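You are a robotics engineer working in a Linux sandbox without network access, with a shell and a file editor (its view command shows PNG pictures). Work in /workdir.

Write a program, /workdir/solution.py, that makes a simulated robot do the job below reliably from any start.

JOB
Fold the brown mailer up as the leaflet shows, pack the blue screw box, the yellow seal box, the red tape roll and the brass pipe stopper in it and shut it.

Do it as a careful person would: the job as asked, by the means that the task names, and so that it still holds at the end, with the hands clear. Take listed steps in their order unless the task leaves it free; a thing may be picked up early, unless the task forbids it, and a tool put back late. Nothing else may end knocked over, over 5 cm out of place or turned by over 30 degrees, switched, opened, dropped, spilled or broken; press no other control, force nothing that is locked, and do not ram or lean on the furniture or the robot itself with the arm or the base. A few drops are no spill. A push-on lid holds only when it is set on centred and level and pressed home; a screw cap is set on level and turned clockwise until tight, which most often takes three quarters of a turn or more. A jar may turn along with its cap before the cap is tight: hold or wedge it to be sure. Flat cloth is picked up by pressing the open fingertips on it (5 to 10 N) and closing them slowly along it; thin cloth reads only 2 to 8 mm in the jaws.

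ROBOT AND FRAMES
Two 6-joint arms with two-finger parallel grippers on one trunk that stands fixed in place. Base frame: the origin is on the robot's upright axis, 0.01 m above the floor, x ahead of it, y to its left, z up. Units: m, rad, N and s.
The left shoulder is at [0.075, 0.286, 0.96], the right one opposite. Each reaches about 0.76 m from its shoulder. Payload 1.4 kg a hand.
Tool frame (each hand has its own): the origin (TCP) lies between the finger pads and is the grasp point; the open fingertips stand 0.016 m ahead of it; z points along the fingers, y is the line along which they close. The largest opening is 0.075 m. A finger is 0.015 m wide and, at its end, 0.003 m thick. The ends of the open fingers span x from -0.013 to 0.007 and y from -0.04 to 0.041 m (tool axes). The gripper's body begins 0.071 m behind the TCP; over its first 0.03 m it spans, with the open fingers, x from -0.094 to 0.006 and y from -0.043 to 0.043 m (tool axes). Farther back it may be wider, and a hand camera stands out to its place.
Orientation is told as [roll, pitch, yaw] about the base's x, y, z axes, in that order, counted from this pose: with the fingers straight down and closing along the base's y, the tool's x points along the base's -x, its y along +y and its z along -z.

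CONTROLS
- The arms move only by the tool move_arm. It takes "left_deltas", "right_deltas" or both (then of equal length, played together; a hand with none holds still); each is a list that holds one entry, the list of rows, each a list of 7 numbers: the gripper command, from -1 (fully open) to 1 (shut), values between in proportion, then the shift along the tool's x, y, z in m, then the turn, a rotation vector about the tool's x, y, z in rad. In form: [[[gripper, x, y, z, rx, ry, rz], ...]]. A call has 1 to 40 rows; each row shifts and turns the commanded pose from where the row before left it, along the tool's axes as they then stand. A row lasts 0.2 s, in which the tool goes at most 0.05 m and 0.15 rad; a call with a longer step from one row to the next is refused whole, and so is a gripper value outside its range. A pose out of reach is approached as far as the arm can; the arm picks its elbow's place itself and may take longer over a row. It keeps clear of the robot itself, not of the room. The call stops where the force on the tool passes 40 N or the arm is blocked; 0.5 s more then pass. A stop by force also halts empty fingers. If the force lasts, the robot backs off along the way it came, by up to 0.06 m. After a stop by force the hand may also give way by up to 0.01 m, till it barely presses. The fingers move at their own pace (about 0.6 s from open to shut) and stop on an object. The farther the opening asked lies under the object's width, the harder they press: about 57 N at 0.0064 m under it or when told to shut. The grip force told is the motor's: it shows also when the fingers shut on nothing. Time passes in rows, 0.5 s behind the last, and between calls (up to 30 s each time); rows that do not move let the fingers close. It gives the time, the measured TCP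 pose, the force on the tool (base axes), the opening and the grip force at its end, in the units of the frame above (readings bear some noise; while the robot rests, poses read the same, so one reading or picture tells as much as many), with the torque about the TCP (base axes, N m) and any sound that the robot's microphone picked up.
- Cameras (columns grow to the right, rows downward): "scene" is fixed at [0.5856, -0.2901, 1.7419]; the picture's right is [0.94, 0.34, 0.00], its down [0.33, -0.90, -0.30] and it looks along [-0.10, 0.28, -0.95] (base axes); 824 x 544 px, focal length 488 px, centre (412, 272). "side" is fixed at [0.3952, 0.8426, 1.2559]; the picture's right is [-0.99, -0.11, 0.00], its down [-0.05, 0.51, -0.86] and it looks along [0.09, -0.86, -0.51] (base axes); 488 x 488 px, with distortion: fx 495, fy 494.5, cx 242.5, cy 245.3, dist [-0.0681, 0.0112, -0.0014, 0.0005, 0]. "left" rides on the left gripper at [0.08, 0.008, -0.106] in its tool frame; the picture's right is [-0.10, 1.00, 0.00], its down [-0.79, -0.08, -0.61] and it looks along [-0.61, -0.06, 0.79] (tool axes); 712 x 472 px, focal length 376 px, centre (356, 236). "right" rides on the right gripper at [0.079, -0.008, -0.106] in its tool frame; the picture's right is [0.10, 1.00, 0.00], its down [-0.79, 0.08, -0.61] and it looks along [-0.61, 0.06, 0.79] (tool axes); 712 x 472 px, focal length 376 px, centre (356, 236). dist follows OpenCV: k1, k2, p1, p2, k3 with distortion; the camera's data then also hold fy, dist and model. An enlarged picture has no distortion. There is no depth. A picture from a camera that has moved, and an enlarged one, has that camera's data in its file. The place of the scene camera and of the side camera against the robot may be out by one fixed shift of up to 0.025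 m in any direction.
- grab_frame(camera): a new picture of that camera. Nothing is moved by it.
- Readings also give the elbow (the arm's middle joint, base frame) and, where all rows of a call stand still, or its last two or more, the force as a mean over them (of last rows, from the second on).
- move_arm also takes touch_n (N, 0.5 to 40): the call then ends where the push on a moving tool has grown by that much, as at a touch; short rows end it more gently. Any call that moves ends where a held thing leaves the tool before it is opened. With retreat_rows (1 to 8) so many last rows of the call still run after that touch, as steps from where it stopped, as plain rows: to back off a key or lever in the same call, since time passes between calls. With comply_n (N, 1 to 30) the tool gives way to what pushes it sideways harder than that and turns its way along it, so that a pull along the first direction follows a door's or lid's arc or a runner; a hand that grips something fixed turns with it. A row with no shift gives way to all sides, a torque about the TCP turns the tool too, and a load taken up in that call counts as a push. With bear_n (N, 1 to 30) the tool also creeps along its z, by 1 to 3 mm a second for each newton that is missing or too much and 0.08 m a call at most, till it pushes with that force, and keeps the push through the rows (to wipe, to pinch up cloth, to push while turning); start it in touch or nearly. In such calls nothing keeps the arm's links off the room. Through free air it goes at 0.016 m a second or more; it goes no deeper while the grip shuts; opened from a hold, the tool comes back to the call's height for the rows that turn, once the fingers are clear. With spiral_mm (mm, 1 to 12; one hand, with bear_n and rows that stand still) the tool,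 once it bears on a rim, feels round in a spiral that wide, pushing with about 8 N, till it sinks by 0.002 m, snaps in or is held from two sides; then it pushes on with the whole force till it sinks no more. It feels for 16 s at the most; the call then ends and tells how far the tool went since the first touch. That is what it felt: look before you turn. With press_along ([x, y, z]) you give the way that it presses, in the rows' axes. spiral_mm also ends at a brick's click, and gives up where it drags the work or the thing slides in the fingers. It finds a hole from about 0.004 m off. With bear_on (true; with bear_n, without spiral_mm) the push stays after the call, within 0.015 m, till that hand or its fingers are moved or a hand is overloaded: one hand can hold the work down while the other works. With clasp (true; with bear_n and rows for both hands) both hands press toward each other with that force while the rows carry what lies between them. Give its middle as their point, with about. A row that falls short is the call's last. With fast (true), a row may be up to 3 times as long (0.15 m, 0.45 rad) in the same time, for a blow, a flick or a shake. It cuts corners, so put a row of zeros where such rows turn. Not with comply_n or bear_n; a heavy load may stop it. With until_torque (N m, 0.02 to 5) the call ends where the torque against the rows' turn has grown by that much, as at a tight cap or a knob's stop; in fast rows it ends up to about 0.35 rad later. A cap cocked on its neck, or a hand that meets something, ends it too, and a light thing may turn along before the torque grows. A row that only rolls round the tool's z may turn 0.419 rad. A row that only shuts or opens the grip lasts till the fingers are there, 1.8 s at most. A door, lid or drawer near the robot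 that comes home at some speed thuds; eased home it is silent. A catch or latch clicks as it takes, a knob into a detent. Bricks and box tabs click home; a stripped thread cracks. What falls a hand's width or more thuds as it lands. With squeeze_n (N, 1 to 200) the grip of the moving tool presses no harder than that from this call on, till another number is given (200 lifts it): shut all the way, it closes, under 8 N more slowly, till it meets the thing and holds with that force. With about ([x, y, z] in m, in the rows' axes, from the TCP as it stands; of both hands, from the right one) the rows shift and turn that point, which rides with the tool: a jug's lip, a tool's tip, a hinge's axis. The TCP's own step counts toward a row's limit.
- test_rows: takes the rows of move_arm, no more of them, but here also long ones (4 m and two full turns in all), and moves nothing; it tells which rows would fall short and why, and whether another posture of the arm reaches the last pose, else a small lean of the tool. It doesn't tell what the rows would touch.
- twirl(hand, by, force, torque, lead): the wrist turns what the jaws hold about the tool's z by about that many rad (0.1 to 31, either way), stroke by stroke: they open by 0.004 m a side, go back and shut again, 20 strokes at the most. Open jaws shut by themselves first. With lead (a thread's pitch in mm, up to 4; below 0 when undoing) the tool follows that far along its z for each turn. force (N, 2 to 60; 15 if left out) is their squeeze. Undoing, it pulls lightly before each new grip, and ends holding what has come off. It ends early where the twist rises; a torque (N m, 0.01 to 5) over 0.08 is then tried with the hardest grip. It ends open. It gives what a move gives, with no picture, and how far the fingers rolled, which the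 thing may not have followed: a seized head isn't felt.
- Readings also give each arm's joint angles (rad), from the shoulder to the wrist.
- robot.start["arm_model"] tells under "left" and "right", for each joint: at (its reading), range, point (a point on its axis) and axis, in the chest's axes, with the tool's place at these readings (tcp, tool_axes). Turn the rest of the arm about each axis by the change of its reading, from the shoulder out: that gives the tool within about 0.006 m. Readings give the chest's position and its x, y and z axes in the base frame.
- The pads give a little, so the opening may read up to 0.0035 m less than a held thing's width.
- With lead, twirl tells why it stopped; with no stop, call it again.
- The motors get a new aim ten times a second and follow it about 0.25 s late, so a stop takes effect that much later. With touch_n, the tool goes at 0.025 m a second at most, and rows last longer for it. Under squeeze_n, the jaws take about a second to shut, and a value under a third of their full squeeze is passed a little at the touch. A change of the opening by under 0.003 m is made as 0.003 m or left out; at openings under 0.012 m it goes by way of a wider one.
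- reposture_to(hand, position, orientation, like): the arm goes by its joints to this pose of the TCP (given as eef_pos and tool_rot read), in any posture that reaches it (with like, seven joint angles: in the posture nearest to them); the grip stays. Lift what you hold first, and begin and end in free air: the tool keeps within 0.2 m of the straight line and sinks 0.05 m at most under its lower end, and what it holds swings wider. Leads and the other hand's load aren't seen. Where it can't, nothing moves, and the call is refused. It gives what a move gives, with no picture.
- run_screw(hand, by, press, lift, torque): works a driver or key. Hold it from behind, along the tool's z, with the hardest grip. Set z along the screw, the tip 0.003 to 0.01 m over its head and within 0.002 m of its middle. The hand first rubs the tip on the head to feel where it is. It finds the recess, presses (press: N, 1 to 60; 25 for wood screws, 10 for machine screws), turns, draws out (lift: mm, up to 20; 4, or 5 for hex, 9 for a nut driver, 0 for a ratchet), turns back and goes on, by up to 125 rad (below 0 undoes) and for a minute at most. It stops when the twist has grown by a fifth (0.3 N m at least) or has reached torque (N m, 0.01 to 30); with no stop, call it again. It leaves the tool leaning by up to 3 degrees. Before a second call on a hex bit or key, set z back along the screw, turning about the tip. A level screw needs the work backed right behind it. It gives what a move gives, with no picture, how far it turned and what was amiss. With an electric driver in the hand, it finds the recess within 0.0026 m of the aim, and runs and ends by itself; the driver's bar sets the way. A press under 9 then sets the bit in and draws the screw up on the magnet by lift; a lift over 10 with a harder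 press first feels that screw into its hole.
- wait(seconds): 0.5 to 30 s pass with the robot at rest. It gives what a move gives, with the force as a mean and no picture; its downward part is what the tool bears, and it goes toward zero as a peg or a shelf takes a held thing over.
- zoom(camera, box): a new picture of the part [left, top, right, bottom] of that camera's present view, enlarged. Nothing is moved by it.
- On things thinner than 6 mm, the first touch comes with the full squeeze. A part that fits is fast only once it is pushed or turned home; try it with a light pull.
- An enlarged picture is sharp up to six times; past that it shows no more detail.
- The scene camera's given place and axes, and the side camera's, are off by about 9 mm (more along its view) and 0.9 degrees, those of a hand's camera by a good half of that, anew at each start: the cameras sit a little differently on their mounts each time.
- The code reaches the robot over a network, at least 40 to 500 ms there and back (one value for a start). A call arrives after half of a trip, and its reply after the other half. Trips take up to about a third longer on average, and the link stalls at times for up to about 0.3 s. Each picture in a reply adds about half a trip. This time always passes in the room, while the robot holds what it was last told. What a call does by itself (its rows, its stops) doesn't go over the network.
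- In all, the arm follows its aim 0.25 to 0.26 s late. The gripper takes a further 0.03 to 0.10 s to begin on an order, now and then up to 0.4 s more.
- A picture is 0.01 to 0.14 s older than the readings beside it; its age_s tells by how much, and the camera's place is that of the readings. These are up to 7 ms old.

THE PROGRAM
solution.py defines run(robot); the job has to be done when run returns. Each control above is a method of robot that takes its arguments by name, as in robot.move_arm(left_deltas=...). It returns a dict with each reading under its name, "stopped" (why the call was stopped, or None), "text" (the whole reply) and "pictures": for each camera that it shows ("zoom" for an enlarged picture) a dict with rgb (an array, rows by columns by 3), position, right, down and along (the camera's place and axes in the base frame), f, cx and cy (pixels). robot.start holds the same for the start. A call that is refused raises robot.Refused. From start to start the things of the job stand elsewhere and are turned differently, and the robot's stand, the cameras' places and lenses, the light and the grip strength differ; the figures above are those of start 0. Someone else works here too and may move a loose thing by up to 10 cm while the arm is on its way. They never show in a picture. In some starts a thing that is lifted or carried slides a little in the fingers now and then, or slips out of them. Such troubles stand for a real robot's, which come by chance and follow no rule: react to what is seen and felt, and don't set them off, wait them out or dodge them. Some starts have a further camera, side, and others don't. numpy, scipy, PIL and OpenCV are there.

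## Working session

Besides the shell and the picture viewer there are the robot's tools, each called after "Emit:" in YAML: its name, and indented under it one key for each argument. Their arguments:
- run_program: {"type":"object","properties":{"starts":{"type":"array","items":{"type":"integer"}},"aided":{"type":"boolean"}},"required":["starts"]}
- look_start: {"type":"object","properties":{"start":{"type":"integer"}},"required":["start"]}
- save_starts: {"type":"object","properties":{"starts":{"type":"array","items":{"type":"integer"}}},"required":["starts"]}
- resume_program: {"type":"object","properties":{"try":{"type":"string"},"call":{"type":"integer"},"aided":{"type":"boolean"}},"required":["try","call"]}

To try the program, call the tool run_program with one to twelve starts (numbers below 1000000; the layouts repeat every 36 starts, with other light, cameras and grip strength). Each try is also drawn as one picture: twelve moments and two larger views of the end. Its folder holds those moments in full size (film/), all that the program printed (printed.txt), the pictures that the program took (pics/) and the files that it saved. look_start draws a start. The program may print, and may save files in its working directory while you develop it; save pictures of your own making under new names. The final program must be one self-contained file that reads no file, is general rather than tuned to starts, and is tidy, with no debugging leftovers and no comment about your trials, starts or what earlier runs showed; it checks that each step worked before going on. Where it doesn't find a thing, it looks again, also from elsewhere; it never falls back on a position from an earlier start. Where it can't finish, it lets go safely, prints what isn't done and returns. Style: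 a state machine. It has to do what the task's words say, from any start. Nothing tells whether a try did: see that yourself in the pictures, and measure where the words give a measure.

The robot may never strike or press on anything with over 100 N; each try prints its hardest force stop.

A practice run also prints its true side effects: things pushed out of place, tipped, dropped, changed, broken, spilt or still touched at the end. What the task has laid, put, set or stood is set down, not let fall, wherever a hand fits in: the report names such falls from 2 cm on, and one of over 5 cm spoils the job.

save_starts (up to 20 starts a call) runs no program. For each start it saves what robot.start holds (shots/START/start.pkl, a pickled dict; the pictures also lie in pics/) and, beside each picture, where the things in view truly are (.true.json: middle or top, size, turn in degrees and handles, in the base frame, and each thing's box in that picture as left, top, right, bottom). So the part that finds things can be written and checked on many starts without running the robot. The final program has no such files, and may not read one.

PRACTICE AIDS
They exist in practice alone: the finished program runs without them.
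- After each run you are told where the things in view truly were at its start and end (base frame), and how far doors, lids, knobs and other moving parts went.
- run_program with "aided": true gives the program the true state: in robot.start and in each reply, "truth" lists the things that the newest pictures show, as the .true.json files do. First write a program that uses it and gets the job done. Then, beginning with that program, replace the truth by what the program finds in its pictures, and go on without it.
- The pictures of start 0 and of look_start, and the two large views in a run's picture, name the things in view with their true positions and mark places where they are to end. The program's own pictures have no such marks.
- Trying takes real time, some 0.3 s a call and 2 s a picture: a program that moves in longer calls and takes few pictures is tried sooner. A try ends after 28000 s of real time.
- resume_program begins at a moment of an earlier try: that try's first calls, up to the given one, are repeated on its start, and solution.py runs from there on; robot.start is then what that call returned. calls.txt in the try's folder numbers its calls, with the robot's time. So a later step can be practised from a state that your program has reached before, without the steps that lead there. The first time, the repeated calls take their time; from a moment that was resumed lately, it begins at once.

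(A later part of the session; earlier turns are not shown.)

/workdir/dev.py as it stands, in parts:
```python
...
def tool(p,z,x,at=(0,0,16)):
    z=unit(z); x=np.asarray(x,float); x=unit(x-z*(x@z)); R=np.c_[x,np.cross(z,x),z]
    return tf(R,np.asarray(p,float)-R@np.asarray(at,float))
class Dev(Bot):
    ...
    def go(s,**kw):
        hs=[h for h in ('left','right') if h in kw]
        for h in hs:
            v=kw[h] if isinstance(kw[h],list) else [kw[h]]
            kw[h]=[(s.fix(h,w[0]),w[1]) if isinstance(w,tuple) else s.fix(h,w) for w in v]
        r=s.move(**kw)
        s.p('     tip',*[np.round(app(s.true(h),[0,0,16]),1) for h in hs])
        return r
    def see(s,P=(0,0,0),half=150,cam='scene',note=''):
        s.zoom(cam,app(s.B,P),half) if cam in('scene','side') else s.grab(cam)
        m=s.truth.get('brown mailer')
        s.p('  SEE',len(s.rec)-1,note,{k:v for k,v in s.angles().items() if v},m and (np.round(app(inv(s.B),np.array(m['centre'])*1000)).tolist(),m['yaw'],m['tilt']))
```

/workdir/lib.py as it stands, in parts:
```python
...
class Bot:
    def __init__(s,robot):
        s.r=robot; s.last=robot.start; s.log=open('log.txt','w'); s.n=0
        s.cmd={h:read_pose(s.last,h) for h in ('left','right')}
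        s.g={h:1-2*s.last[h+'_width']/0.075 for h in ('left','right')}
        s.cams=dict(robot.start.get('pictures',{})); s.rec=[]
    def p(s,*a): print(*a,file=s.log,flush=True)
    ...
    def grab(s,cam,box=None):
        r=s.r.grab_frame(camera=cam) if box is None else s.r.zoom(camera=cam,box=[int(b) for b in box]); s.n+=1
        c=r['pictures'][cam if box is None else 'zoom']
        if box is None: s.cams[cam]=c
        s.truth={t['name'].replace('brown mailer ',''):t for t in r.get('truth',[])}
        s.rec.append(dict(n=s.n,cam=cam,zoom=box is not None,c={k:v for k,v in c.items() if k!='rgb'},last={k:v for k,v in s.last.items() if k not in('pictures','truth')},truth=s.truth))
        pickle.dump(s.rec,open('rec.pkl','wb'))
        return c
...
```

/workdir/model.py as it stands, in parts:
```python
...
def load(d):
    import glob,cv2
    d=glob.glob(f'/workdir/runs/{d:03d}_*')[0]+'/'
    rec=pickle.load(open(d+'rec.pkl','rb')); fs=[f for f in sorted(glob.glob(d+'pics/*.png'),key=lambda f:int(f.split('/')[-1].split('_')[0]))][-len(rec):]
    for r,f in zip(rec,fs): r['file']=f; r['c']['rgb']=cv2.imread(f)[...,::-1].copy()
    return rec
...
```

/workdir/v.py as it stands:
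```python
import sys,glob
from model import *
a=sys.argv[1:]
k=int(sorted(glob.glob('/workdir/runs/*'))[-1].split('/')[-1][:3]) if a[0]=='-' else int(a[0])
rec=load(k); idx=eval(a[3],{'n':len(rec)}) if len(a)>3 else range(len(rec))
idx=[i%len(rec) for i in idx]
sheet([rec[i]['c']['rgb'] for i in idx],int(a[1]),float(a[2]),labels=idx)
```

View /workdir/pics/m.png

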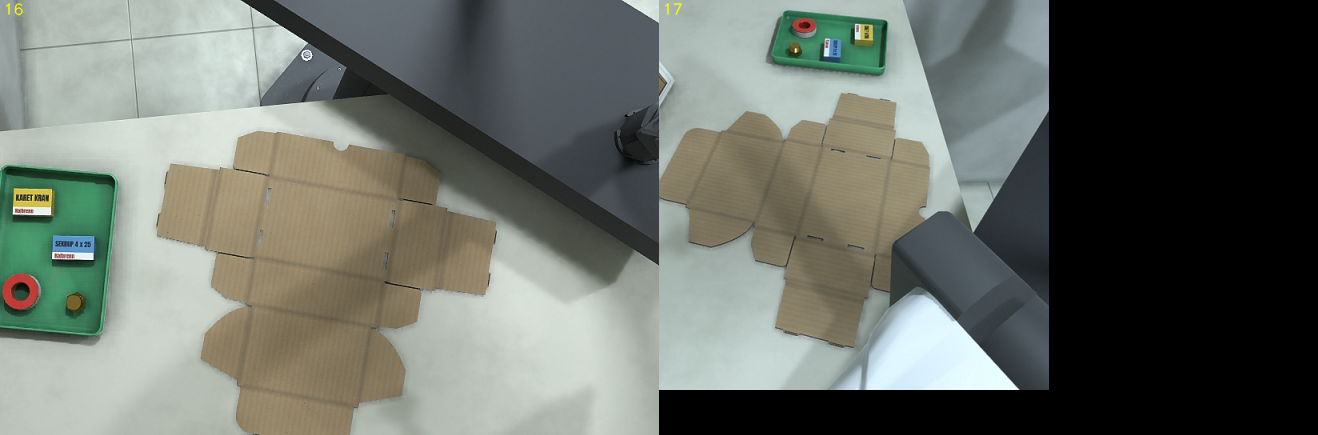

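```bash
cd /workdir && cat > solution.py <<'E'
import sys; sys.path.insert(0,'/workdir')
from dev import *
def run(robot):
    b=Dev(robot,33)
    L=lambda z:tool([0,0,z],[0.3,0,-1],[-1,-.4,0])
    t=40*D
    R=lambda x,z:tool([x,0,z],[-np.sin(t),0,-np.cos(t)],[0,-1,0])
    b.go(left=[(L(120),1),L(10)],right=[(R(240,120),1),R(240,10)])
    for z in (6,4,2,0,-2,-4,-6): b.go(left=L(z+2),right=R(240,z))
    b.go(right=R(240,-2))
    for x in (232,228,225,222,218,210,200):
        b.go(right=R(x,-2),step=4); b.grab('right',[220,90,490,270]); b.see((150,0,0),100)
E
```

```text
(no output)
```

Emit:
resume_program:
  try: "006_start33"
  call: 1
  aided: true

```text
start 33: the program crashed; ended at 4 s after 0 calls; force stops 0; side effects: none; picture: runs/007_start33/film.png
truly, at the start (base frame, m): brown mailer middle [0.355, 0.037, 0.753], turned -67.0 degrees; blue screw box middle [0.567, -0.235, 0.764], turned 122.0 degrees; brown mailer inside top [0.359, 0.039, 0.755], turned -67.0 degrees; yellow seal box middle [0.546, -0.317, 0.764], turned 122.0 degrees; red tape roll middle [0.655, -0.261, 0.764], turned 118.0 degrees; brass pipe stopper middle [0.627, -0.192, 0.766], turned 118.0 degrees; brown mailer front wall middle [0.274, 0.002, 0.753], turned to 0.0 degrees (shut 90.0, open 0.0); brown mailer left front ear middle [0.23, 0.109, 0.753], turned to -0.0 degrees (shut 90.0, open 0.0); brown mailer left outer wall middle [0.306, 0.153, 0.753], turned to -0.0 degrees (shut 90.0, open 0.0); brown mailer left wall top middle [0.292, 0.186, 0.753], turned to 0.0 degrees (shut 90.0, open 0.0); brown mailer right front ear middle [0.32, -0.103, 0.753], turned to -0.0 degrees (shut 90.0, open 0.0); brown mailer back wall middle [0.438,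 0.072, 0.753], turned to -0.0 degrees (shut 90.0, open 0.0); brown mailer left inner wall middle [0.279, 0.219, 0.753], turned to 0.0 degrees (shut 90.0, open 0.0); brown mailer left back ear middle [0.391, 0.177, 0.753], turned to 0.0 degrees (shut 90.0, open 0.0); brown mailer right outer wall middle [0.405, -0.079, 0.753], turned to -0.0 degrees (shut 90.0, open 0.0); brown mailer right inner wall middle [0.432, -0.145, 0.753], turned to 0.0 degrees (shut 90.0, open 0.0)
truly, at the end (base frame, m): brown mailer middle [0.355, 0.037, 0.753], turned -67.0 degrees; blue screw box middle [0.567, -0.235, 0.764], turned 122.0 degrees; brown mailer inside top [0.359, 0.039, 0.755], turned -67.0 degrees; yellow seal box middle [0.546, -0.317, 0.764], turned 122.0 degrees; red tape roll middle [0.655, -0.261, 0.764], turned 118.0 degrees; brass pipe stopper middle [0.627, -0.192, 0.766], turned 118.0 degrees
truly, parts that move: brown mailer front wall turns from 90 (shut) to 0 (open) degrees: 0 at the start, 0 to 0 on the way, 0 at the end; brown mailer left front ear turns from 90 (shut) to 0 (open) degrees: -0 at the start, -0 to -0 on the way, -0 at the end; brown mailer left outer wall turns from 90 (shut) to 0 (open) degrees: -0 at the start, -0 to -0 on the way, -0 at the end; brown mailer left wall top turns from 90 (shut) to 0 (open) degrees: 0 at the start, 0 to 0 on the way, 0 at the end; brown mailer right front ear turns from 90 (shut) to 0 (open) degrees: -0 at the start, -0 to -0 on the way, -0 at the end; brown mailer back wall turns from 90 (shut) to 0 (open) degrees: -0 at the start, -0 to -0 on the way, -0 at the end; brown mailer left inner wall turns from 90 (shut) to 0 (open) degrees: 0 at the start, 0 to 0 on the way, 0 at the end; brown mailer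 left back ear turns from 90 (shut) to 0 (open) degrees: 0 at the start, 0 to 0 on the way, 0 at the end
Traceback (most recent call last):
  File "solution.py", line 8, in run
    b.go(left=[(L(120),1),L(10)],right=[(R(240,120),1),R(240,10)])
    ~~~~^^^^^^^^^^^^^^^^^^^^^^^^^^^^^^^^^^^^^^^^^^^^^^^^^^^^^^^^^^
  File "/workdir/dev.py", line 51, in go
    kw[h]=[(s.fix(h,w[0]),w[1]) if isinstance(w,tuple) else s.fix(h,w) for w in v]
            ~~~~~^^^^^^^^
  File "/workdir/dev.py", line 42, in fix
    if m<0.02: raise RuntimeError(f'reach {h} {np.round(q/D)} {m} {T[:3,3]}')
               ^^^^^^^^^^^^^^^^^^^^^^^^^^^^^^^^^^^^^^^^^^^^^^^^^^^^^^^^^^^^^^
RuntimeError: reach right [  3.  58.  49.  89.  53. -25.] 0.00583423259068061 [250.28   0.   132.26]
```

```bash
cd /workdir && cat $(ls -d runs/* | tail -1)/log.txt | cut -c1-180; python3 v.py - 4 0.55 "list(range(0,n,2))+[n-1]"
```

```text
Traceback (most recent call last):
  File "/workdir/v.py", line 5, in <module>
    rec=load(k); idx=eval(a[3],{'n':len(rec)}) if len(a)>3 else range(len(rec))
  File "/workdir/model.py", line 42, in load
    rec=pickle.load(open(d+'rec.pkl','rb')); fs=[f for f in sorted(glob.glob(d+'pics/*.png'),key=lambda f:int(f.split('/')[-1].split('_')[0]))][-len(rec):]
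                    ~~~~^^^^^^^^^^^^^^^^^^
FileNotFoundError: [Errno 2] No such file or directory: '/workdir/runs/007_start33/rec.pkl'
```

View /workdir/pics/m.png

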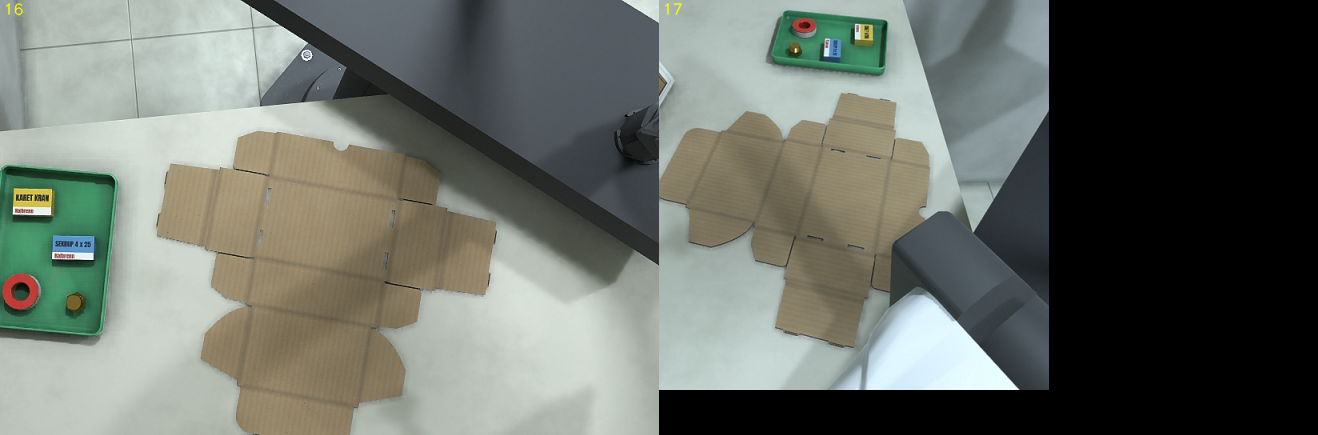

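```bash
cd /workdir && cat > dry.py <<'E'
import sys,os,runpy; sys.path.insert(0,'/workdir')
from lib import *
class Fake:
    def __init__(s):
        s.start=pickle.load(open('/workdir/shots/33/start.pkl','rb')); s.start['pictures']['zoom']=s.start['pictures']['scene']; s.n=0
    def __getattr__(s,k):
        def f(**kw):
            s.n+=1; return s.start
        return f
os.makedirs('/tmp/dry',exist_ok=True); os.chdir('/tmp/dry')
f=Fake()
try: runpy.run_path('/workdir/solution.py')['run'](f); print('dry ok',f.n)
except Exception as e:
    import traceback; print('DRY FAIL',[(x.lineno) for x in traceback.extract_tb(e.__traceback__) if 'solution' in x.filename],repr(e))
E
cat > lg <<'E'
#!/bin/sh
cat $(ls -d /workdir/runs/* | tail -1)/log.txt | sed -E 's/ +/ /g; s/ at \[[^]]*\]//' | cut -c1-${1:-170}
E
chmod +x lg; sed -i 's/\[-np.sin(t),0,-np.cos(t)\]/[-np.sin(t),0.0,-np.cos(t)]/; s/R(240,120)/R(240,70)/' solution.py; python3 dry.py
```

```text
dry ok 30
```

Emit:
resume_program:
  try: "006_start33"
  call: 1
  aided: true

```text
start 33: the program ran to its end; ended at 26 s after 30 calls; force stops 0; side effects: order box is still touched; order box right inner is still touched; picture: runs/008_start33/film.png
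truly, at the start (base frame, m): brown mailer middle [0.355, 0.037, 0.753], turned -67.0 degrees; blue screw box middle [0.567, -0.235, 0.764], turned 122.0 degrees; brown mailer inside top [0.359, 0.039, 0.755], turned -67.0 degrees; yellow seal box middle [0.546, -0.317, 0.764], turned 122.0 degrees; red tape roll middle [0.655, -0.261, 0.764], turned 118.0 degrees; brass pipe stopper middle [0.627, -0.192, 0.766], turned 118.0 degrees; brown mailer front wall middle [0.274, 0.002, 0.753], turned to 0.0 degrees (shut 90.0, open 0.0); brown mailer left front ear middle [0.23, 0.109, 0.753], turned to -0.0 degrees (shut 90.0, open 0.0); brown mailer left outer wall middle [0.306, 0.153, 0.753], turned to -0.0 degrees (shut 90.0, open 0.0); brown mailer left wall top middle [0.292, 0.186, 0.753], turned to 0.0 degrees (shut 90.0, open 0.0); brown mailer right front ear middle [0.32, -0.103, 0.753], turned to -0.0 degrees (shut 90.0, open 0.0); brown mailer back wall middle [0.438, 0.072, 0.753], turned to -0.0 degrees (shut 90.0, open 0.0); brown mailer left inner wall middle [0.279, 0.219, 0.753], turned to 0.0 degrees (shut 90.0, open 0.0); brown mailer left back ear middle [0.391, 0.177, 0.753], turned to 0.0 degrees (shut 90.0, open 0.0); brown mailer right outer wall middle [0.405, -0.079, 0.753], turned to -0.0 degrees (shut 90.0, open 0.0); brown mailer right inner wall middle [0.432, -0.145, 0.753], turned to 0.0 degrees (shut 90.0, open 0.0)
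truly, at the end (base frame, m): brown mailer middle [0.355, 0.038, 0.753], turned -67.0 degrees; blue screw box middle [0.567, -0.235, 0.764], turned 122.0 degrees; brown mailer inside top [0.359, 0.04, 0.755], turned -67.0 degrees; yellow seal box middle [0.546, -0.317, 0.764], turned 122.0 degrees; red tape roll middle [0.655, -0.261, 0.764], turned 118.0 degrees; brass pipe stopper middle [0.627, -0.192, 0.766], turned 118.0 degrees; brown mailer right inner wall middle [0.432, -0.143, 0.753], turned to 0.0 degrees (shut 90.0, open 0.0); brown mailer right wall top middle [0.418, -0.111, 0.753], turned to 0.0 degrees (shut 90.0, open 0.0); brown mailer back wall middle [0.437, 0.073, 0.753], turned to 0.0 degrees (shut 90.0, open 0.0); brown mailer front wall middle [0.273, 0.004, 0.753], turned to 0.0 degrees (shut 90.0, open 0.0); brown mailer right outer wall middle [0.404, -0.078, 0.753], turned to 0.0 degrees (shut 90.0, open 0.0); brown mailer left outer wall middle [0.306, 0.154, 0.753], turned to 0.0 degrees (shut 90.0, open 0.0); brown mailer left back ear middle [0.391, 0.178, 0.753], turned to 0.0 degrees (shut 90.0, open 0.0); brown mailer left front ear middle [0.229, 0.11, 0.753], turned to 0.0 degrees (shut 90.0, open 0.0); brown mailer right back ear middle [0.48, -0.033, 0.753], turned to 0.0 degrees (shut 90.0, open 0.0); brown mailer right front ear middle [0.319, -0.102, 0.753], turned to 0.0 degrees (shut 90.0, open 0.0)
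truly, parts that move: brown mailer front wall turns from 90 (shut) to 0 (open) degrees: 0 at the start, 0 to 0 on the way, 0 at the end; brown mailer left front ear turns from 90 (shut) to 0 (open) degrees: -0 at the start, -0 to -0 on the way, 0 at the end; brown mailer left outer wall turns from 90 (shut) to 0 (open) degrees: -0 at the start, -0 to -0 on the way, 0 at the end; brown mailer left wall top turns from 90 (shut) to 0 (open) degrees: 0 at the start, 0 to 0 on the way, 0 at the end; brown mailer right front ear turns from 90 (shut) to 0 (open) degrees: -0 at the start, -0 to -0 on the way, 0 at the end; brown mailer back wall turns from 90 (shut) to 0 (open) degrees: -0 at the start, -0 to -0 on the way, 0 at the end; brown mailer left inner wall turns from 90 (shut) to 0 (open) degrees: 0 at the start, 0 to 0 on the way, 0 at the end; brown mailer left back ear turns from 90 (shut) to 0 (open) degrees: 0 at the start, 0 to 0 on the way, 0 at the end
```

```bash
cd /workdir && ./lg; python3 v.py - 4 0.5 "list(range(0,n,2))+[n-1]"
```

```text
1 l 9.8 err [ 2.6 -0.8 3.3] [-0.2 -0.3 0.6] F [0.8, 0.1, 0.3] w 0.0 35.1 
1 r 9.8 err [ 2. -0.6 1.1] [-0.1 0.1 -0.3] F [0.1, -0.5, 0.2] w 0.0 34.7 
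 tip [ 1.7 2.1 13.2] [241.3 1.5 11.1]
2 l 10.7 err [ 2.4 -0.6 3.1] [-0.2 -0.2 0.6] F [0.2, 0.1, 0.7] w 0.0 34.2 
2 r 10.7 err [ 1.8 -0.7 1.2] [-0.1 0.2 -0.3] F [-0.7, -0.1, -0.3] w 0.0 35.2 
 tip [ 1.4 2. 11. ] [241.3 1.2 7.2]
3 l 11.5 err [ 2.5 -0.5 2.7] [-0.2 -0.3 0.6] F [0.2, 0.3, 0.3] w 0.0 34.9 
3 r 11.5 err [ 1.4 -0.8 1.1] [-0.1 0.2 -0.3] F [-0.2, 0.3, 1.5] w 0.0 34.9 
 tip [1.4 2.1 8.6] [241.2 0.8 5.1]
4 l 12.3 err [ 2.4 -0.4 2.4] [-0.2 -0.3 0.6] F [0.2, 1.1, 0.8] w 0.0 34.3 
4 r 12.3 err [ 1.4 -0.9 1. ] [-0.1 0.1 -0.3] F [0.1, -0.7, 0.3] w 0.0 35.0 
 tip [1.3 2.1 6.3] [241.4 0.9 3. ]
5 l 13.1 err [ 2.2 -0.3 2.6] [-0.2 -0.3 0.6] F [0.4, -0.1, 1.1] w 0.0 35.0 
5 r 13.1 err [ 1.5 -1. 0. ] [-0.1 0.2 -0.3] F [-1.1, 0.9, -0.5] w 0.0 35.5 
 tip [1.1 1.9 4.5] [241.5 0.9 0. ]
6 l 13.9 err [ 2.3 -0.1 3.1] [-0.2 -0.3 0.6] F [0.3, -0.1, 2.4] w 0.0 34.8 
6 r 13.9 err [ 1.3 -1.2 1.3] [-0.1 0.2 -0.3] F [-0.6, 0.1, 0.3] w 0.0 35.5 
 tip [1. 2.1 3.1] [241.6 0.6 -0.7]
7 l 14.7 err [ 2.2 -0.1 4.7] [-0.2 -0.3 0.6] F [-0.7, 0.7, 5.0] w 0.0 34.7 
7 r 14.7 err [ 1.1 -0.9 1.2] [-0.1 0.2 -0.3] F [-0.6, -0.4, 1.0] w 0.0 35.8 
 tip [0.9 2. 2.7] [241.3 0.6 -2.8]
8 l 15.5 err [ 1.8 -0.4 6. ] [-0.1 -0.2 0.6] F [-1.3, 1.9, 10.5] w 0.0 34.9 
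8 r 15.5 err [ 1.6 -1.2 1.7] [-0. 0.3 -0.4] F [0.0, 0.3, 2.6] w 0.0 35.6 
 tip [1. 1.5 2. ] [241.7 0.9 -4.3]
9 r 16.4 err [ 2.1 -0.9 -0.4] [-0.1 0.2 -0.3] F [-0.3, -0.3, 0.5] w 0.0 35.1 
 tip [241.7 1.5 -2.4]
10 r 17.6 err [ 1.5 -1.6 -0.8] [-0.2 0.3 -0.1] F [1.0, 0.0, -0.9] w 0.0 35.8 
 tip [234. 0.5 -2.8]
 SEE 1 {} ([-0.0, -0.0, 0.0], -67.0, 0)
13 r 18.9 err [ 2.5 -3. -1.1] [-0.2 0. -0.1] F [0.3, -1.9, 0.0] w 0.0 35.4 
 tip [231.8 0.9 -3.2]
 SEE 3 {} ([-0.0, -0.0, 0.0], -67.0, 0)
16 r 20.0 err [ 4.5 -4.5 -1.2] [-0.4 -0.6 -0.1] F [1.0, -3.5, 1.4] w 0.0 34.7 
 tip [231. 2.3 -3.4]
 SEE 5 {} ([-0.0, -0.0, 0.0], -67.0, 0)
19 r 21.1 err [ 5.8 -6.8 -1.2] [-0.9 -0.8 0.1] F [4.0, -5.4, 2.6] w 0.0 35.6 
 tip [230.8 2.4 -3.4]
 SEE 7 {} ([-0.0, -0.0, 0.0], -67.0, 0)
22 r 22.5 err [ 7. -9.3 -1.2] [-1.4 -1.2 0.2] F [5.3, -7.3, 3.3] w 0.0 35.6 
 tip [229.7 2.5 -3.5]
 SEE 9 {} ([-0.0, -0.0, 0.0], -67.0, 0)
25 r 24.0 err [ 9.4 -15.2 -1.3] [-2.8 -2.1 0.5] F [6.9, -10.2, 8.8] w 0.0 35.5 
 tip [228.3 2.2 -3.9]
 SEE 11 {} ([-0.0, -0.0, 0.0], -67.0, 0)
28 r 25.6 err [ 12.6 -21.2 -1.7] [-4.1 -3.1 0.8] F [8.1, -15.2, 12.4] w 0.0 34.7 
 tip [225.4 2.6 -4.6]
 SEE 13 {} ([-1.0, -0.0, 0.0], -67.0, 0)
```

View /workdir/pics/m.png

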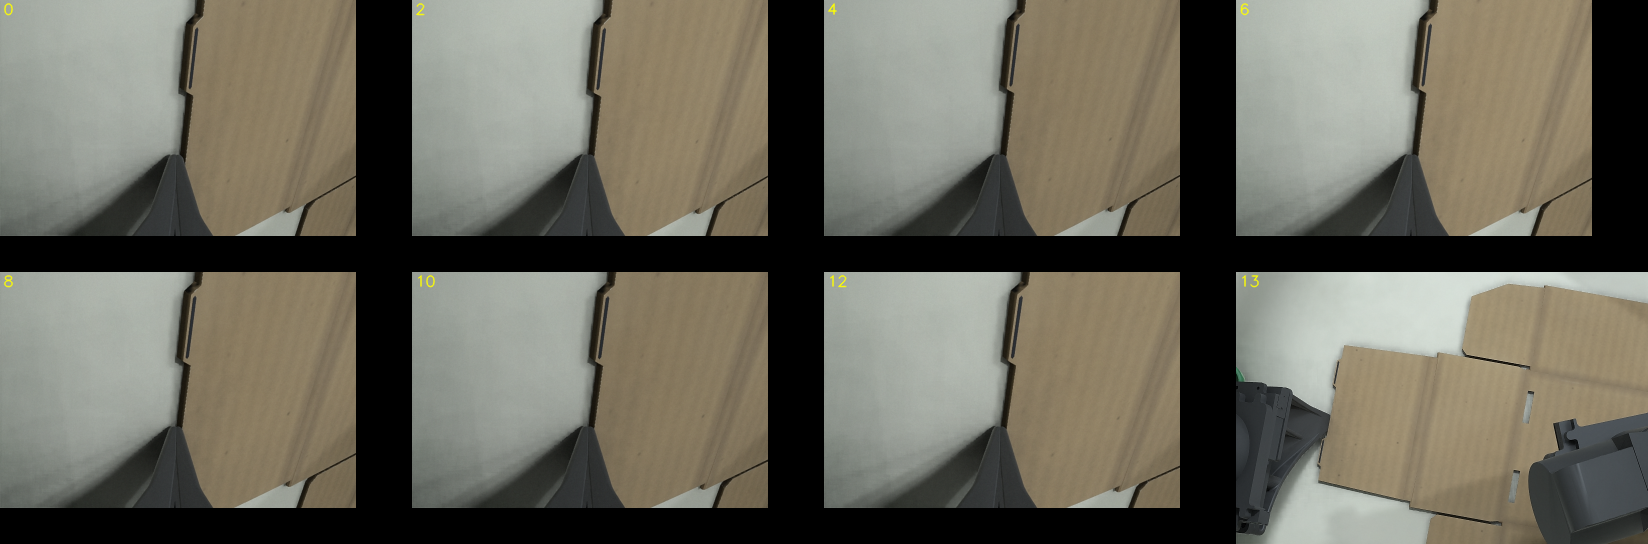

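```bash
cd /workdir && cat > solution.py <<'E'
import sys; sys.path.insert(0,'/workdir')
from dev import *
def run(robot):
    b=Dev(robot,33)
    L=lambda z:tool([-20,0,z],[0.3,0,-1],[-1,-.4,0])
    t=40*D
    R=lambda x,z,t=t:tool([x,0,z],[-np.sin(t),0.0,-np.cos(t)],[0,-1,0])
    A=lambda r,a,t=t:R(93.2+r*np.cos(a*D),r*np.sin(a*D)-1,t)
    b.go(left=[(L(120),1),L(10)],right=[(R(240,70),1),R(240,10)])
    b.go(left=L(-4),right=R(238,-2))
    b.go(right=R(225,-2),step=4)
    for a in (3,6,10,15):
        b.go(right=A(131.5,a),step=4); b.grab('right',[120,40,590,350]); b.see((150,0,0),100)
    b.go(right=A(145,15),step=4);  b.see((150,0,0),100,'side')
    robot.wait(seconds=5); b.see((150,0,0),100,'side')
E
python3 dry.py
```

```text
dry ok 19
```

Emit:
resume_program:
  try: "006_start33"
  call: 1
  aided: true

```text
start 33: the program ran to its end; ended at 25 s after 19 calls; force stops 0; side effects: order box is still touched; picture: runs/009_start33/film.png
truly, at the start (base frame, m): brown mailer middle [0.355, 0.037, 0.753], turned -67.0 degrees; blue screw box middle [0.567, -0.235, 0.764], turned 122.0 degrees; brown mailer inside top [0.359, 0.039, 0.755], turned -67.0 degrees; yellow seal box middle [0.546, -0.317, 0.764], turned 122.0 degrees; red tape roll middle [0.655, -0.261, 0.764], turned 118.0 degrees; brass pipe stopper middle [0.627, -0.192, 0.766], turned 118.0 degrees; brown mailer front wall middle [0.274, 0.002, 0.753], turned to 0.0 degrees (shut 90.0, open 0.0); brown mailer left front ear middle [0.23, 0.109, 0.753], turned to -0.0 degrees (shut 90.0, open 0.0); brown mailer left outer wall middle [0.306, 0.153, 0.753], turned to -0.0 degrees (shut 90.0, open 0.0); brown mailer left wall top middle [0.292, 0.186, 0.753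], turned to 0.0 degrees (shut 90.0, open 0.0); brown mailer right front ear middle [0.32, -0.103, 0.753], turned to -0.0 degrees (shut 90.0, open 0.0); brown mailer back wall middle [0.438, 0.072, 0.753], turned to -0.0 degrees (shut 90.0, open 0.0); brown mailer left inner wall middle [0.279, 0.219, 0.753], turned to 0.0 degrees (shut 90.0, open 0.0); brown mailer left back ear middle [0.391, 0.177, 0.753], turned to 0.0 degrees (shut 90.0, open 0.0); brown mailer right outer wall middle [0.405, -0.079, 0.753], turned to -0.0 degrees (shut 90.0, open 0.0); brown mailer right inner wall middle [0.432, -0.145, 0.753], turned to 0.0 degrees (shut 90.0, open 0.0)
truly, at the end (base frame, m): brown mailer middle [0.355, 0.037, 0.753], turned -67.0 degrees; blue screw box middle [0.567, -0.235, 0.764], turned 122.0 degrees; brown mailer inside top [0.359, 0.039, 0.755], turned -67.0 degrees; yellow seal box middle [0.546, -0.317, 0.764], turned 122.0 degrees; red tape roll middle [0.655, -0.261, 0.764], turned 118.0 degrees; brass pipe stopper middle [0.627, -0.192, 0.766], turned 118.0 degrees; brown mailer right inner wall middle [0.432, -0.145, 0.753], turned to -0.0 degrees (shut 90.0, open 0.0); brown mailer back wall middle [0.438, 0.072, 0.753], turned to 0.0 degrees (shut 90.0, open 0.0); brown mailer front wall middle [0.274, 0.002, 0.753], turned to 0.0 degrees (shut 90.0, open 0.0); brown mailer right wall top middle [0.419, -0.112, 0.753], turned to 0.0 degrees (shut 90.0, open 0.0); brown mailer left outer wall middle [0.306, 0.153, 0.753], turned to 0.0 degrees (shut 90.0, open 0.0); brown mailer right outer wall middle [0.405, -0.079, 0.753], turned to 0.0 degrees (shut 90.0, open 0.0); brown mailer left back ear middle [0.391, 0.177, 0.753], turned to 0.0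 degrees (shut 90.0, open 0.0); brown mailer left front ear middle [0.23, 0.109, 0.753], turned to -0.0 degrees (shut 90.0, open 0.0); brown mailer left wall top middle [0.292, 0.186, 0.753], turned to -0.0 degrees (shut 90.0, open 0.0); brown mailer right back ear middle [0.481, -0.035, 0.753], turned to 0.0 degrees (shut 90.0, open 0.0)
truly, parts that move: brown mailer front wall turns from 90 (shut) to 0 (open) degrees: 0 at the start, 0 to 0 on the way, 0 at the end; brown mailer left front ear turns from 90 (shut) to 0 (open) degrees: -0 at the start, -0 to -0 on the way, -0 at the end; brown mailer left outer wall turns from 90 (shut) to 0 (open) degrees: -0 at the start, -0 to -0 on the way, 0 at the end; brown mailer left wall top turns from 90 (shut) to 0 (open) degrees: 0 at the start, 0 to 0 on the way, -0 at the end; brown mailer right front ear turns from 90 (shut) to 0 (open) degrees: -0 at the start, -0 to -0 on the way, -0 at the end; brown mailer back wall turns from 90 (shut) to 0 (open) degrees: -0 at the start, -0 to -0 on the way, 0 at the end; brown mailer left inner wall turns from 90 (shut) to 0 (open) degrees: 0 at the start, 0 to 0 on the way, 0 at the end; brown mailer left back ear turns from 90 (shut) to 0 (open) degrees: 0 at the start, 0 to 0 on the way, 0 at the end
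```

```bash
cd /workdir && ./lg | tail -n +7; python3 v.py - 3 0.5 "[0,2,4,6,7,8]"
```

```text
3 r 12.1 err [ 3.3 -5. -0.9] [-0.6 -0.6 0.1] F [2.2, -2.9, 1.3] w 0.0 34.9 
 tip [231. 0.9 -3.1]
4 r 13.1 err [ 2. -3.4 -3.1] [-0.6 -0.1 0.2] F [0.2, -0.7, 0.7] w 0.0 35.8 
 tip [228.5 0.2 2.7]
 SEE 1 {} ([-0.0, -0.0, 0.0], -67.0, 0)
7 r 14.4 err [ 2.3 -3. -1.6] [-0.5 -0.1 -0. ] F [2.4, -0.6, -0.3] w 0.0 35.2 
 tip [227.7 0.7 11.1]
 SEE 3 {} ([-0.0, -0.0, 0.0], -67.0, 0)
10 r 15.9 err [ 2.4 -2.7 -2.4] [-0.5 -0. -0. ] F [0.9, -0.6, -0.2] w 0.0 35.5 
 tip [226.2 0.9 19.4]
 SEE 5 {} ([-0.0, -0.0, 0.0], -67.0, 0)
13 r 17.5 err [ 2.1 -2.1 -1.9] [-0.4 -0. -0. ] F [1.9, -0.8, 0.1] w 0.0 35.2 
 tip [223. 0.9 31.1]
 SEE 7 {} ([-0.0, -0.0, 0.0], -67.0, 0)
16 r 19.2 err [ 3.2 -0.7 0.6] [-0.1 -0. -0.3] F [-1.0, -0.4, 0.3] w 0.0 35.5 
 tip [235.2 2.5 37. ]
 SEE 8 {} ([-0.0, -0.0, 0.0], -67.0, 0)
 SEE 9 {} ([-0.0, -0.0, 0.0], -67.0, 0)
```

View /workdir/pics/m.png

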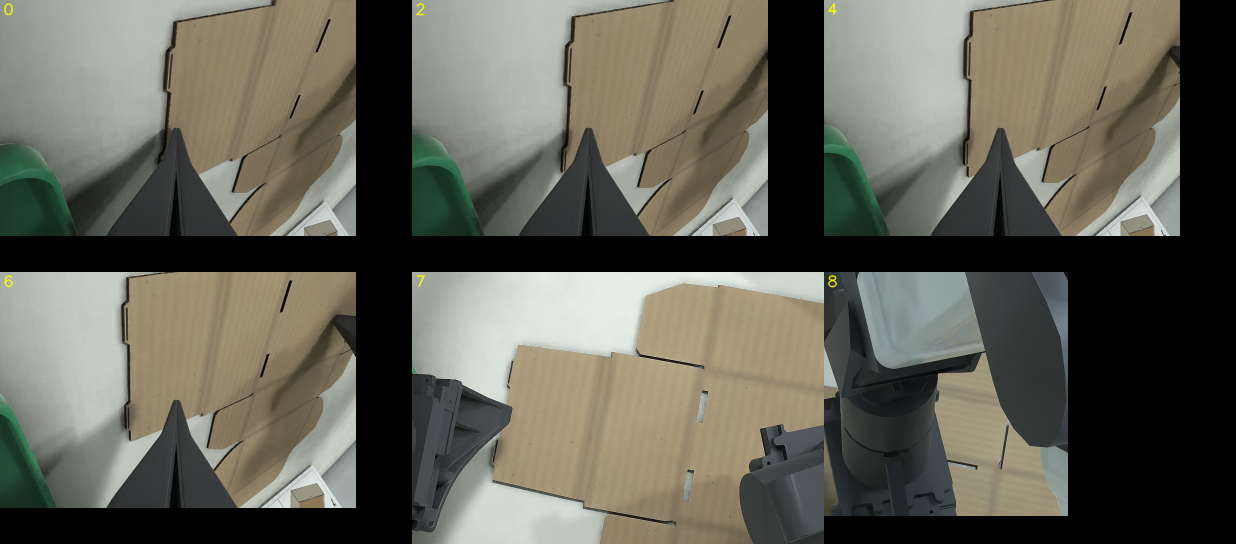

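```bash
cd /workdir && cat > solution.py <<'E'
import sys; sys.path.insert(0,'/workdir')
from dev import *
def run(robot):
    b=Dev(robot,33)
    L=lambda z:tool([-20,0,z],[0.3,0,-1],[-1,-.4,0])
    b.go(left=[(L(120),1),L(10),L(-4)])
    for name,t,xd,g,at in [('closed flat 0',0,[0,-1,0],1,(0,2,16)),('closed flat 12',12,[0,-1,0],1,(0,2,16)),('edge 0',0,[-1,0,0],1,(6,0,16)),('edge -10',-10,[-1,0,0],1,(6,0,16)),('open 15',15,[0,-1,0],-1,(0,-38,16)),('open 40',40,[0,-1,0],-1,(0,-38,16)),('open 60',60,[0,-1,0],0,(0,-19.5,16))]:
        R=lambda x,z:tool([x,0,z],[-np.sin(t*D),0.0,-np.cos(t*D)],xd,at)
        A=lambda r,a:R(93.2+r*np.cos(a*D),r*np.sin(a*D)-2)
        b.go(right=[(R(245,50),g),R(240,10)])
        b.go(right=[R(236,-3),R(220,-3)],step=4); b.see((200,0,0),60,note=name+' push')
        b.go(right=[A(127,a) for a in (1,2,3,4,5,6)],step=4); b.grab('right'); b.see((200,0,0),60,note=name+' lift')
        b.go(right=[A(150,6)],step=8); b.see((200,0,0),60,note=name+' off')
E
python3 dry.py
```

```text
DRY FAIL [10] RuntimeError('reach right [ -1.  82.  27. 106.  38. -42.] -0.2862778151353049 [249.11   0.    74.89]')
```

Emit:
resume_program:
  try: "006_start33"
  call: 1
  aided: true

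```text
start 33: the program crashed; ended at 63 s after 49 calls; force stops 0; side effects: order box is still touched; picture: runs/010_start33/film.png
truly, at the start (base frame, m): brown mailer middle [0.355, 0.037, 0.753], turned -67.0 degrees; blue screw box middle [0.567, -0.235, 0.764], turned 122.0 degrees; brown mailer inside top [0.359, 0.039, 0.755], turned -67.0 degrees; yellow seal box middle [0.546, -0.317, 0.764], turned 122.0 degrees; red tape roll middle [0.655, -0.261, 0.764], turned 118.0 degrees; brass pipe stopper middle [0.627, -0.192, 0.766], turned 118.0 degrees; brown mailer front wall middle [0.274, 0.002, 0.753], turned to 0.0 degrees (shut 90.0, open 0.0); brown mailer left front ear middle [0.23, 0.109, 0.753], turned to -0.0 degrees (shut 90.0, open 0.0); brown mailer left outer wall middle [0.306, 0.153, 0.753], turned to -0.0 degrees (shut 90.0, open 0.0); brown mailer left wall top middle [0.292, 0.186, 0.753], turned to 0.0 degrees (shut 90.0, open 0.0); brown mailer right front ear middle [0.32, -0.103, 0.753], turned to -0.0 degrees (shut 90.0, open 0.0); brown mailer back wall middle [0.438, 0.072, 0.753], turned to -0.0 degrees (shut 90.0, open 0.0); brown mailer left inner wall middle [0.279, 0.219, 0.753], turned to 0.0 degrees (shut 90.0, open 0.0); brown mailer left back ear middle [0.391, 0.177, 0.753], turned to 0.0 degrees (shut 90.0, open 0.0); brown mailer right outer wall middle [0.405, -0.079, 0.753], turned to -0.0 degrees (shut 90.0, open 0.0); brown mailer right inner wall middle [0.432, -0.145, 0.753], turned to 0.0 degrees (shut 90.0, open 0.0)
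truly, at the end (base frame, m): brown mailer middle [0.355, 0.037, 0.753], turned -67.0 degrees; blue screw box middle [0.567, -0.235, 0.764], turned 122.0 degrees; brown mailer inside top [0.359, 0.039, 0.755], turned -67.0 degrees; yellow seal box middle [0.546, -0.317, 0.764], turned 122.0 degrees; red tape roll middle [0.655, -0.261, 0.764], turned 118.0 degrees; brass pipe stopper middle [0.627, -0.192, 0.766], turned 118.0 degrees; brown mailer right inner wall middle [0.432, -0.144, 0.755], turned to 1.0 degrees (shut 90.0, open 0.0); brown mailer right wall top middle [0.419, -0.112, 0.753], turned to 0.9 degrees (shut 90.0, open 0.0); brown mailer back wall middle [0.438, 0.072, 0.753], turned to 0.0 degrees (shut 90.0, open 0.0); brown mailer front wall middle [0.274, 0.003, 0.753], turned to 0.0 degrees (shut 90.0, open 0.0); brown mailer left outer wall middle [0.306, 0.153, 0.753], turned to 0.0 degrees (shut 90.0, open 0.0); brown mailer right outer wall middle [0.405, -0.079, 0.753], turned to -0.0 degrees (shut 90.0, open 0.0); brown mailer left back ear middle [0.391, 0.177, 0.753], turned to 0.0 degrees (shut 90.0, open 0.0); brown mailer left front ear middle [0.23, 0.109, 0.753], turned to 0.0 degrees (shut 90.0, open 0.0); brown mailer left wall top middle [0.292, 0.186, 0.753], turned to -0.0 degrees (shut 90.0, open 0.0); brown mailer right back ear middle [0.481, -0.035, 0.753], turned to 0.0 degrees (shut 90.0, open 0.0)
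truly, parts that move: brown mailer front wall turns from 90 (shut) to 0 (open) degrees: 0 at the start, 0 to 0 on the way, 0 at the end; brown mailer left front ear turns from 90 (shut) to 0 (open) degrees: -0 at the start, -0 to -0 on the way, 0 at the end; brown mailer left outer wall turns from 90 (shut) to 0 (open) degrees: -0 at the start, -0 to -0 on the way, 0 at the end; brown mailer left wall top turns from 90 (shut) to 0 (open) degrees: 0 at the start, 0 to 0 on the way, -0 at the end; brown mailer right front ear turns from 90 (shut) to 0 (open) degrees: -0 at the start, -0 to -0 on the way, 0 at the end; brown mailer back wall turns from 90 (shut) to 0 (open) degrees: -0 at the start, -0 to -0 on the way, 0 at the end; brown mailer left inner wall turns from 90 (shut) to 0 (open) degrees: 0 at the start, 0 to 0 on the way, 0 at the end; brown mailer left back ear turns from 90 (shut) to 0 (open) degrees: 0 at the start, 0 to 0 on the way, 0 at the end
Traceback (most recent call last):
  File "solution.py", line 10, in run
    b.go(right=[(R(245,50),g),R(240,10)])
    ~~~~^^^^^^^^^^^^^^^^^^^^^^^^^^^^^^^^^
  File "/workdir/dev.py", line 51, in go
    kw[h]=[(s.fix(h,w[0]),w[1]) if isinstance(w,tuple) else s.fix(h,w) for w in v]
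            ~~~~~^^^^^^^^
  File "/workdir/dev.py", line 42, in fix
    if m<0.02: raise RuntimeError(f'reach {h} {np.round(q/D)} {m} {T[:3,3]}')
               ^^^^^^^^^^^^^^^^^^^^^^^^^^^^^^^^^^^^^^^^^^^^^^^^^^^^^^^^^^^^^^
RuntimeError: reach right [ -1.  82.  27. 106.  38. -42.] -0.2862778151353049 [249.11   0.    74.89]
```

```bash
cd /workdir && ./lg | grep -B1 SEE | grep -v '^--' | paste - - ; python3 v.py - 4 0.55 "range(1,n,4)"
```

```text
 tip [231.7 1.1 -3. ]	 SEE 0 closed flat 0 push {} ([-0.0, -0.0, 0.0], -67.0, 0)
 tip [231.1 1.1 9.3]	 SEE 2 closed flat 0 lift {'riw': 2, 'row': 3, 'rwt': 2} ([-0.0, -0.0, 0.0], -67.0, 0)
 tip [246.4 2.2 13.8]	 SEE 3 closed flat 0 off {'riw': 1, 'rwt': 1} ([-0.0, -0.0, 0.0], -67.0, 0)
 tip [231.3 1.8 -3.8]	 SEE 4 closed flat 12 push {'riw': 1, 'rwt': 1} ([-0.0, -0.0, 0.0], -67.0, 0)
 tip [231. 1.2 7.7]	 SEE 6 closed flat 12 lift {'riw': 2, 'row': 4, 'rwt': 2} ([-0.0, -0.0, 0.0], -67.0, 0)
 tip [247.2 1.5 13. ]	 SEE 7 closed flat 12 off {'riw': 1, 'rwt': 1} ([-0.0, -0.0, 0.0], -67.0, 0)
 tip [235.9 1.9 -3.9]	 SEE 8 edge 0 push {'riw': 1, 'rwt': 1} ([-0.0, -0.0, 0.0], -67.0, 0)
 tip [235.8 1.8 7.8]	 SEE 10 edge 0 lift {'riw': 2, 'row': 4, 'rwt': 2} ([-0.0, -0.0, 0.0], -67.0, 0)
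 tip [251.5 1.9 12.7]	 SEE 11 edge 0 off {'riw': 1, 'rwt': 1} ([-0.0, -0.0, 0.0], -67.0, 0)
 tip [236.4 2.8 -2. ]	 SEE 12 edge -10 push {'riw': 1, 'rwt': 1} ([-0.0, -0.0, 0.0], -67.0, 0)
 tip [235.4 2.5 10. ]	 SEE 14 edge -10 lift {'riw': 3, 'row': 3, 'rwt': 3} ([-0.0, -0.0, 0.0], -67.0, 0)
 tip [250.1 2.2 13.9]	 SEE 15 edge -10 off {'riw': 1, 'rwt': 1} ([-0.0, -0.0, 0.0], -67.0, 0)
 tip [192.2 2.6 5.5]	 SEE 16 open 15 push {'riw': 1, 'rwt': 1} ([-0.0, -0.0, 0.0], -67.0, 0)
 tip [191.8 2.7 17.8]	 SEE 18 open 15 lift {'riw': 2, 'row': 4, 'rwt': 2} ([-0.0, -0.0, 0.0], -67.0, 0)
 tip [208.3 3. 23.4]	 SEE 19 open 15 off {'riw': 1, 'rwt': 1} ([-0.0, -0.0, 0.0], -67.0, 0)
 tip [198. 3.2 20.9]	 SEE 20 open 40 push {'riw': 1, 'row': 1, 'rwt': 1} ([-0.0, -0.0, 0.0], -67.0, 0)
 tip [196.6 3.3 31.7]	 SEE 22 open 40 lift {'riw': 2, 'row': 4, 'rwt': 3} ([-0.0, -0.0, 0.0], -67.0, 0)
 tip [215.7 2.6 37.4]	 SEE 23 open 40 off {'riw': 1, 'rwt': 1} ([-0.0, -0.0, 0.0], -67.0, 0)
```

View /workdir/pics/m.png

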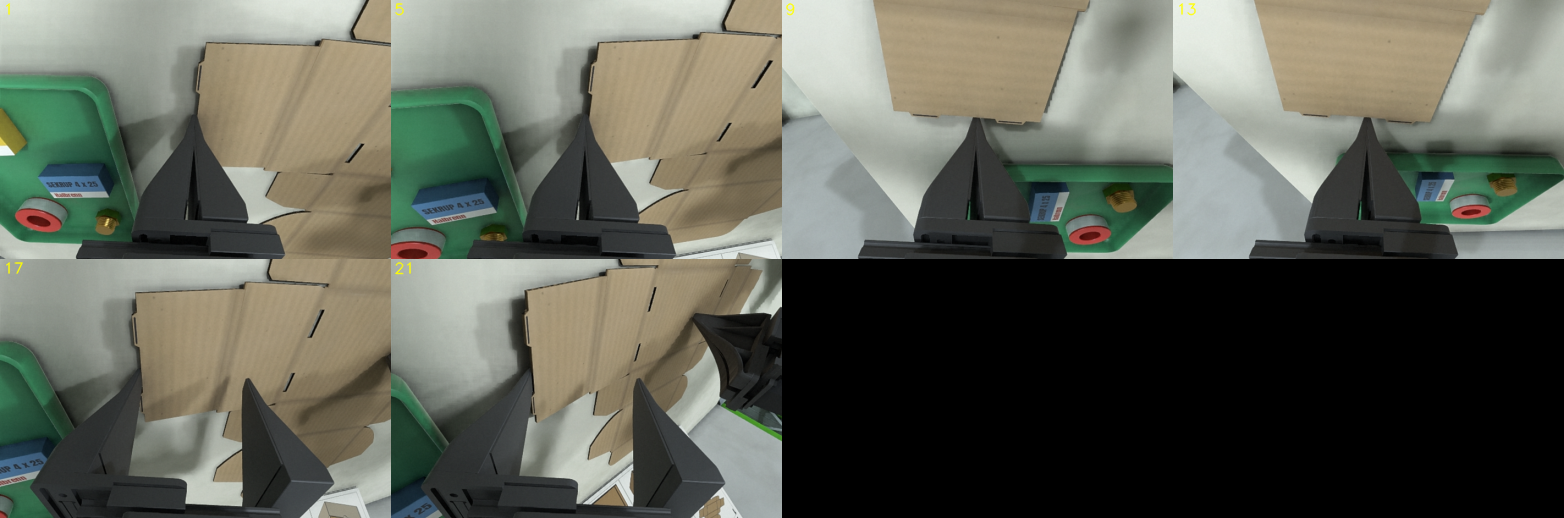

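```bash
cd /workdir
cat > solution.py <<'E'
import sys; sys.path.insert(0,'/workdir')
from dev import *
def run(robot):
    b=Dev(robot,33)
    L=lambda z:tool([-75,35,z],[0.6,0,-1],[-1,0,0],(5,0,16))
    b.go(left=[(L(120),1),L(10),L(-4)])
    t=10
    R=lambda y,z:tool([55,y,z],[0,np.sin(t*D),-np.cos(t*D)],[1,0,0])
    A=lambda r,a,o=0:R(-56.5-r*np.cos(a*D)-o*np.sin(a*D),r*np.sin(a*D)-o*np.cos(a*D))
    b.go(right=[(R(-135,100),1),R(-132,10)])
    b.go(right=[R(-130,-3),R(-113,-3)],step=4)
    b.go(right=[A(56,a,3) for a in range(3,46,3)],step=5); b.grab('right'); b.see((0,-60,0),120,note='45')
    b.go(right=[A(54,a,4) for a in range(48,91,6)],step=8); b.grab('right'); b.see((0,-60,0),120,note='90')
    for top in (90,120,140,160,175):
        b.go(right=[A(52,a,4) for a in range(90,top+1,5)],step=8); b.see((0,-60,0),120,note=f'held {top}')
        b.go(right=[A(52,a,4) for a in range(top,89,-10)]+[R(-135,50)]); b.see((0,-60,0),120,note='off')
        robot.wait(seconds=10); b.see((0,-60,0),120,note='10s')
    robot.wait(seconds=30); b.see((0,-60,0),120,note='30s')
    b.go(left=L(50)); b.see((0,-60,0),120,note='free'); b.grab('right'); b.grab('left')
E
python3 dry.py
```

```text
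dry ok 45
```

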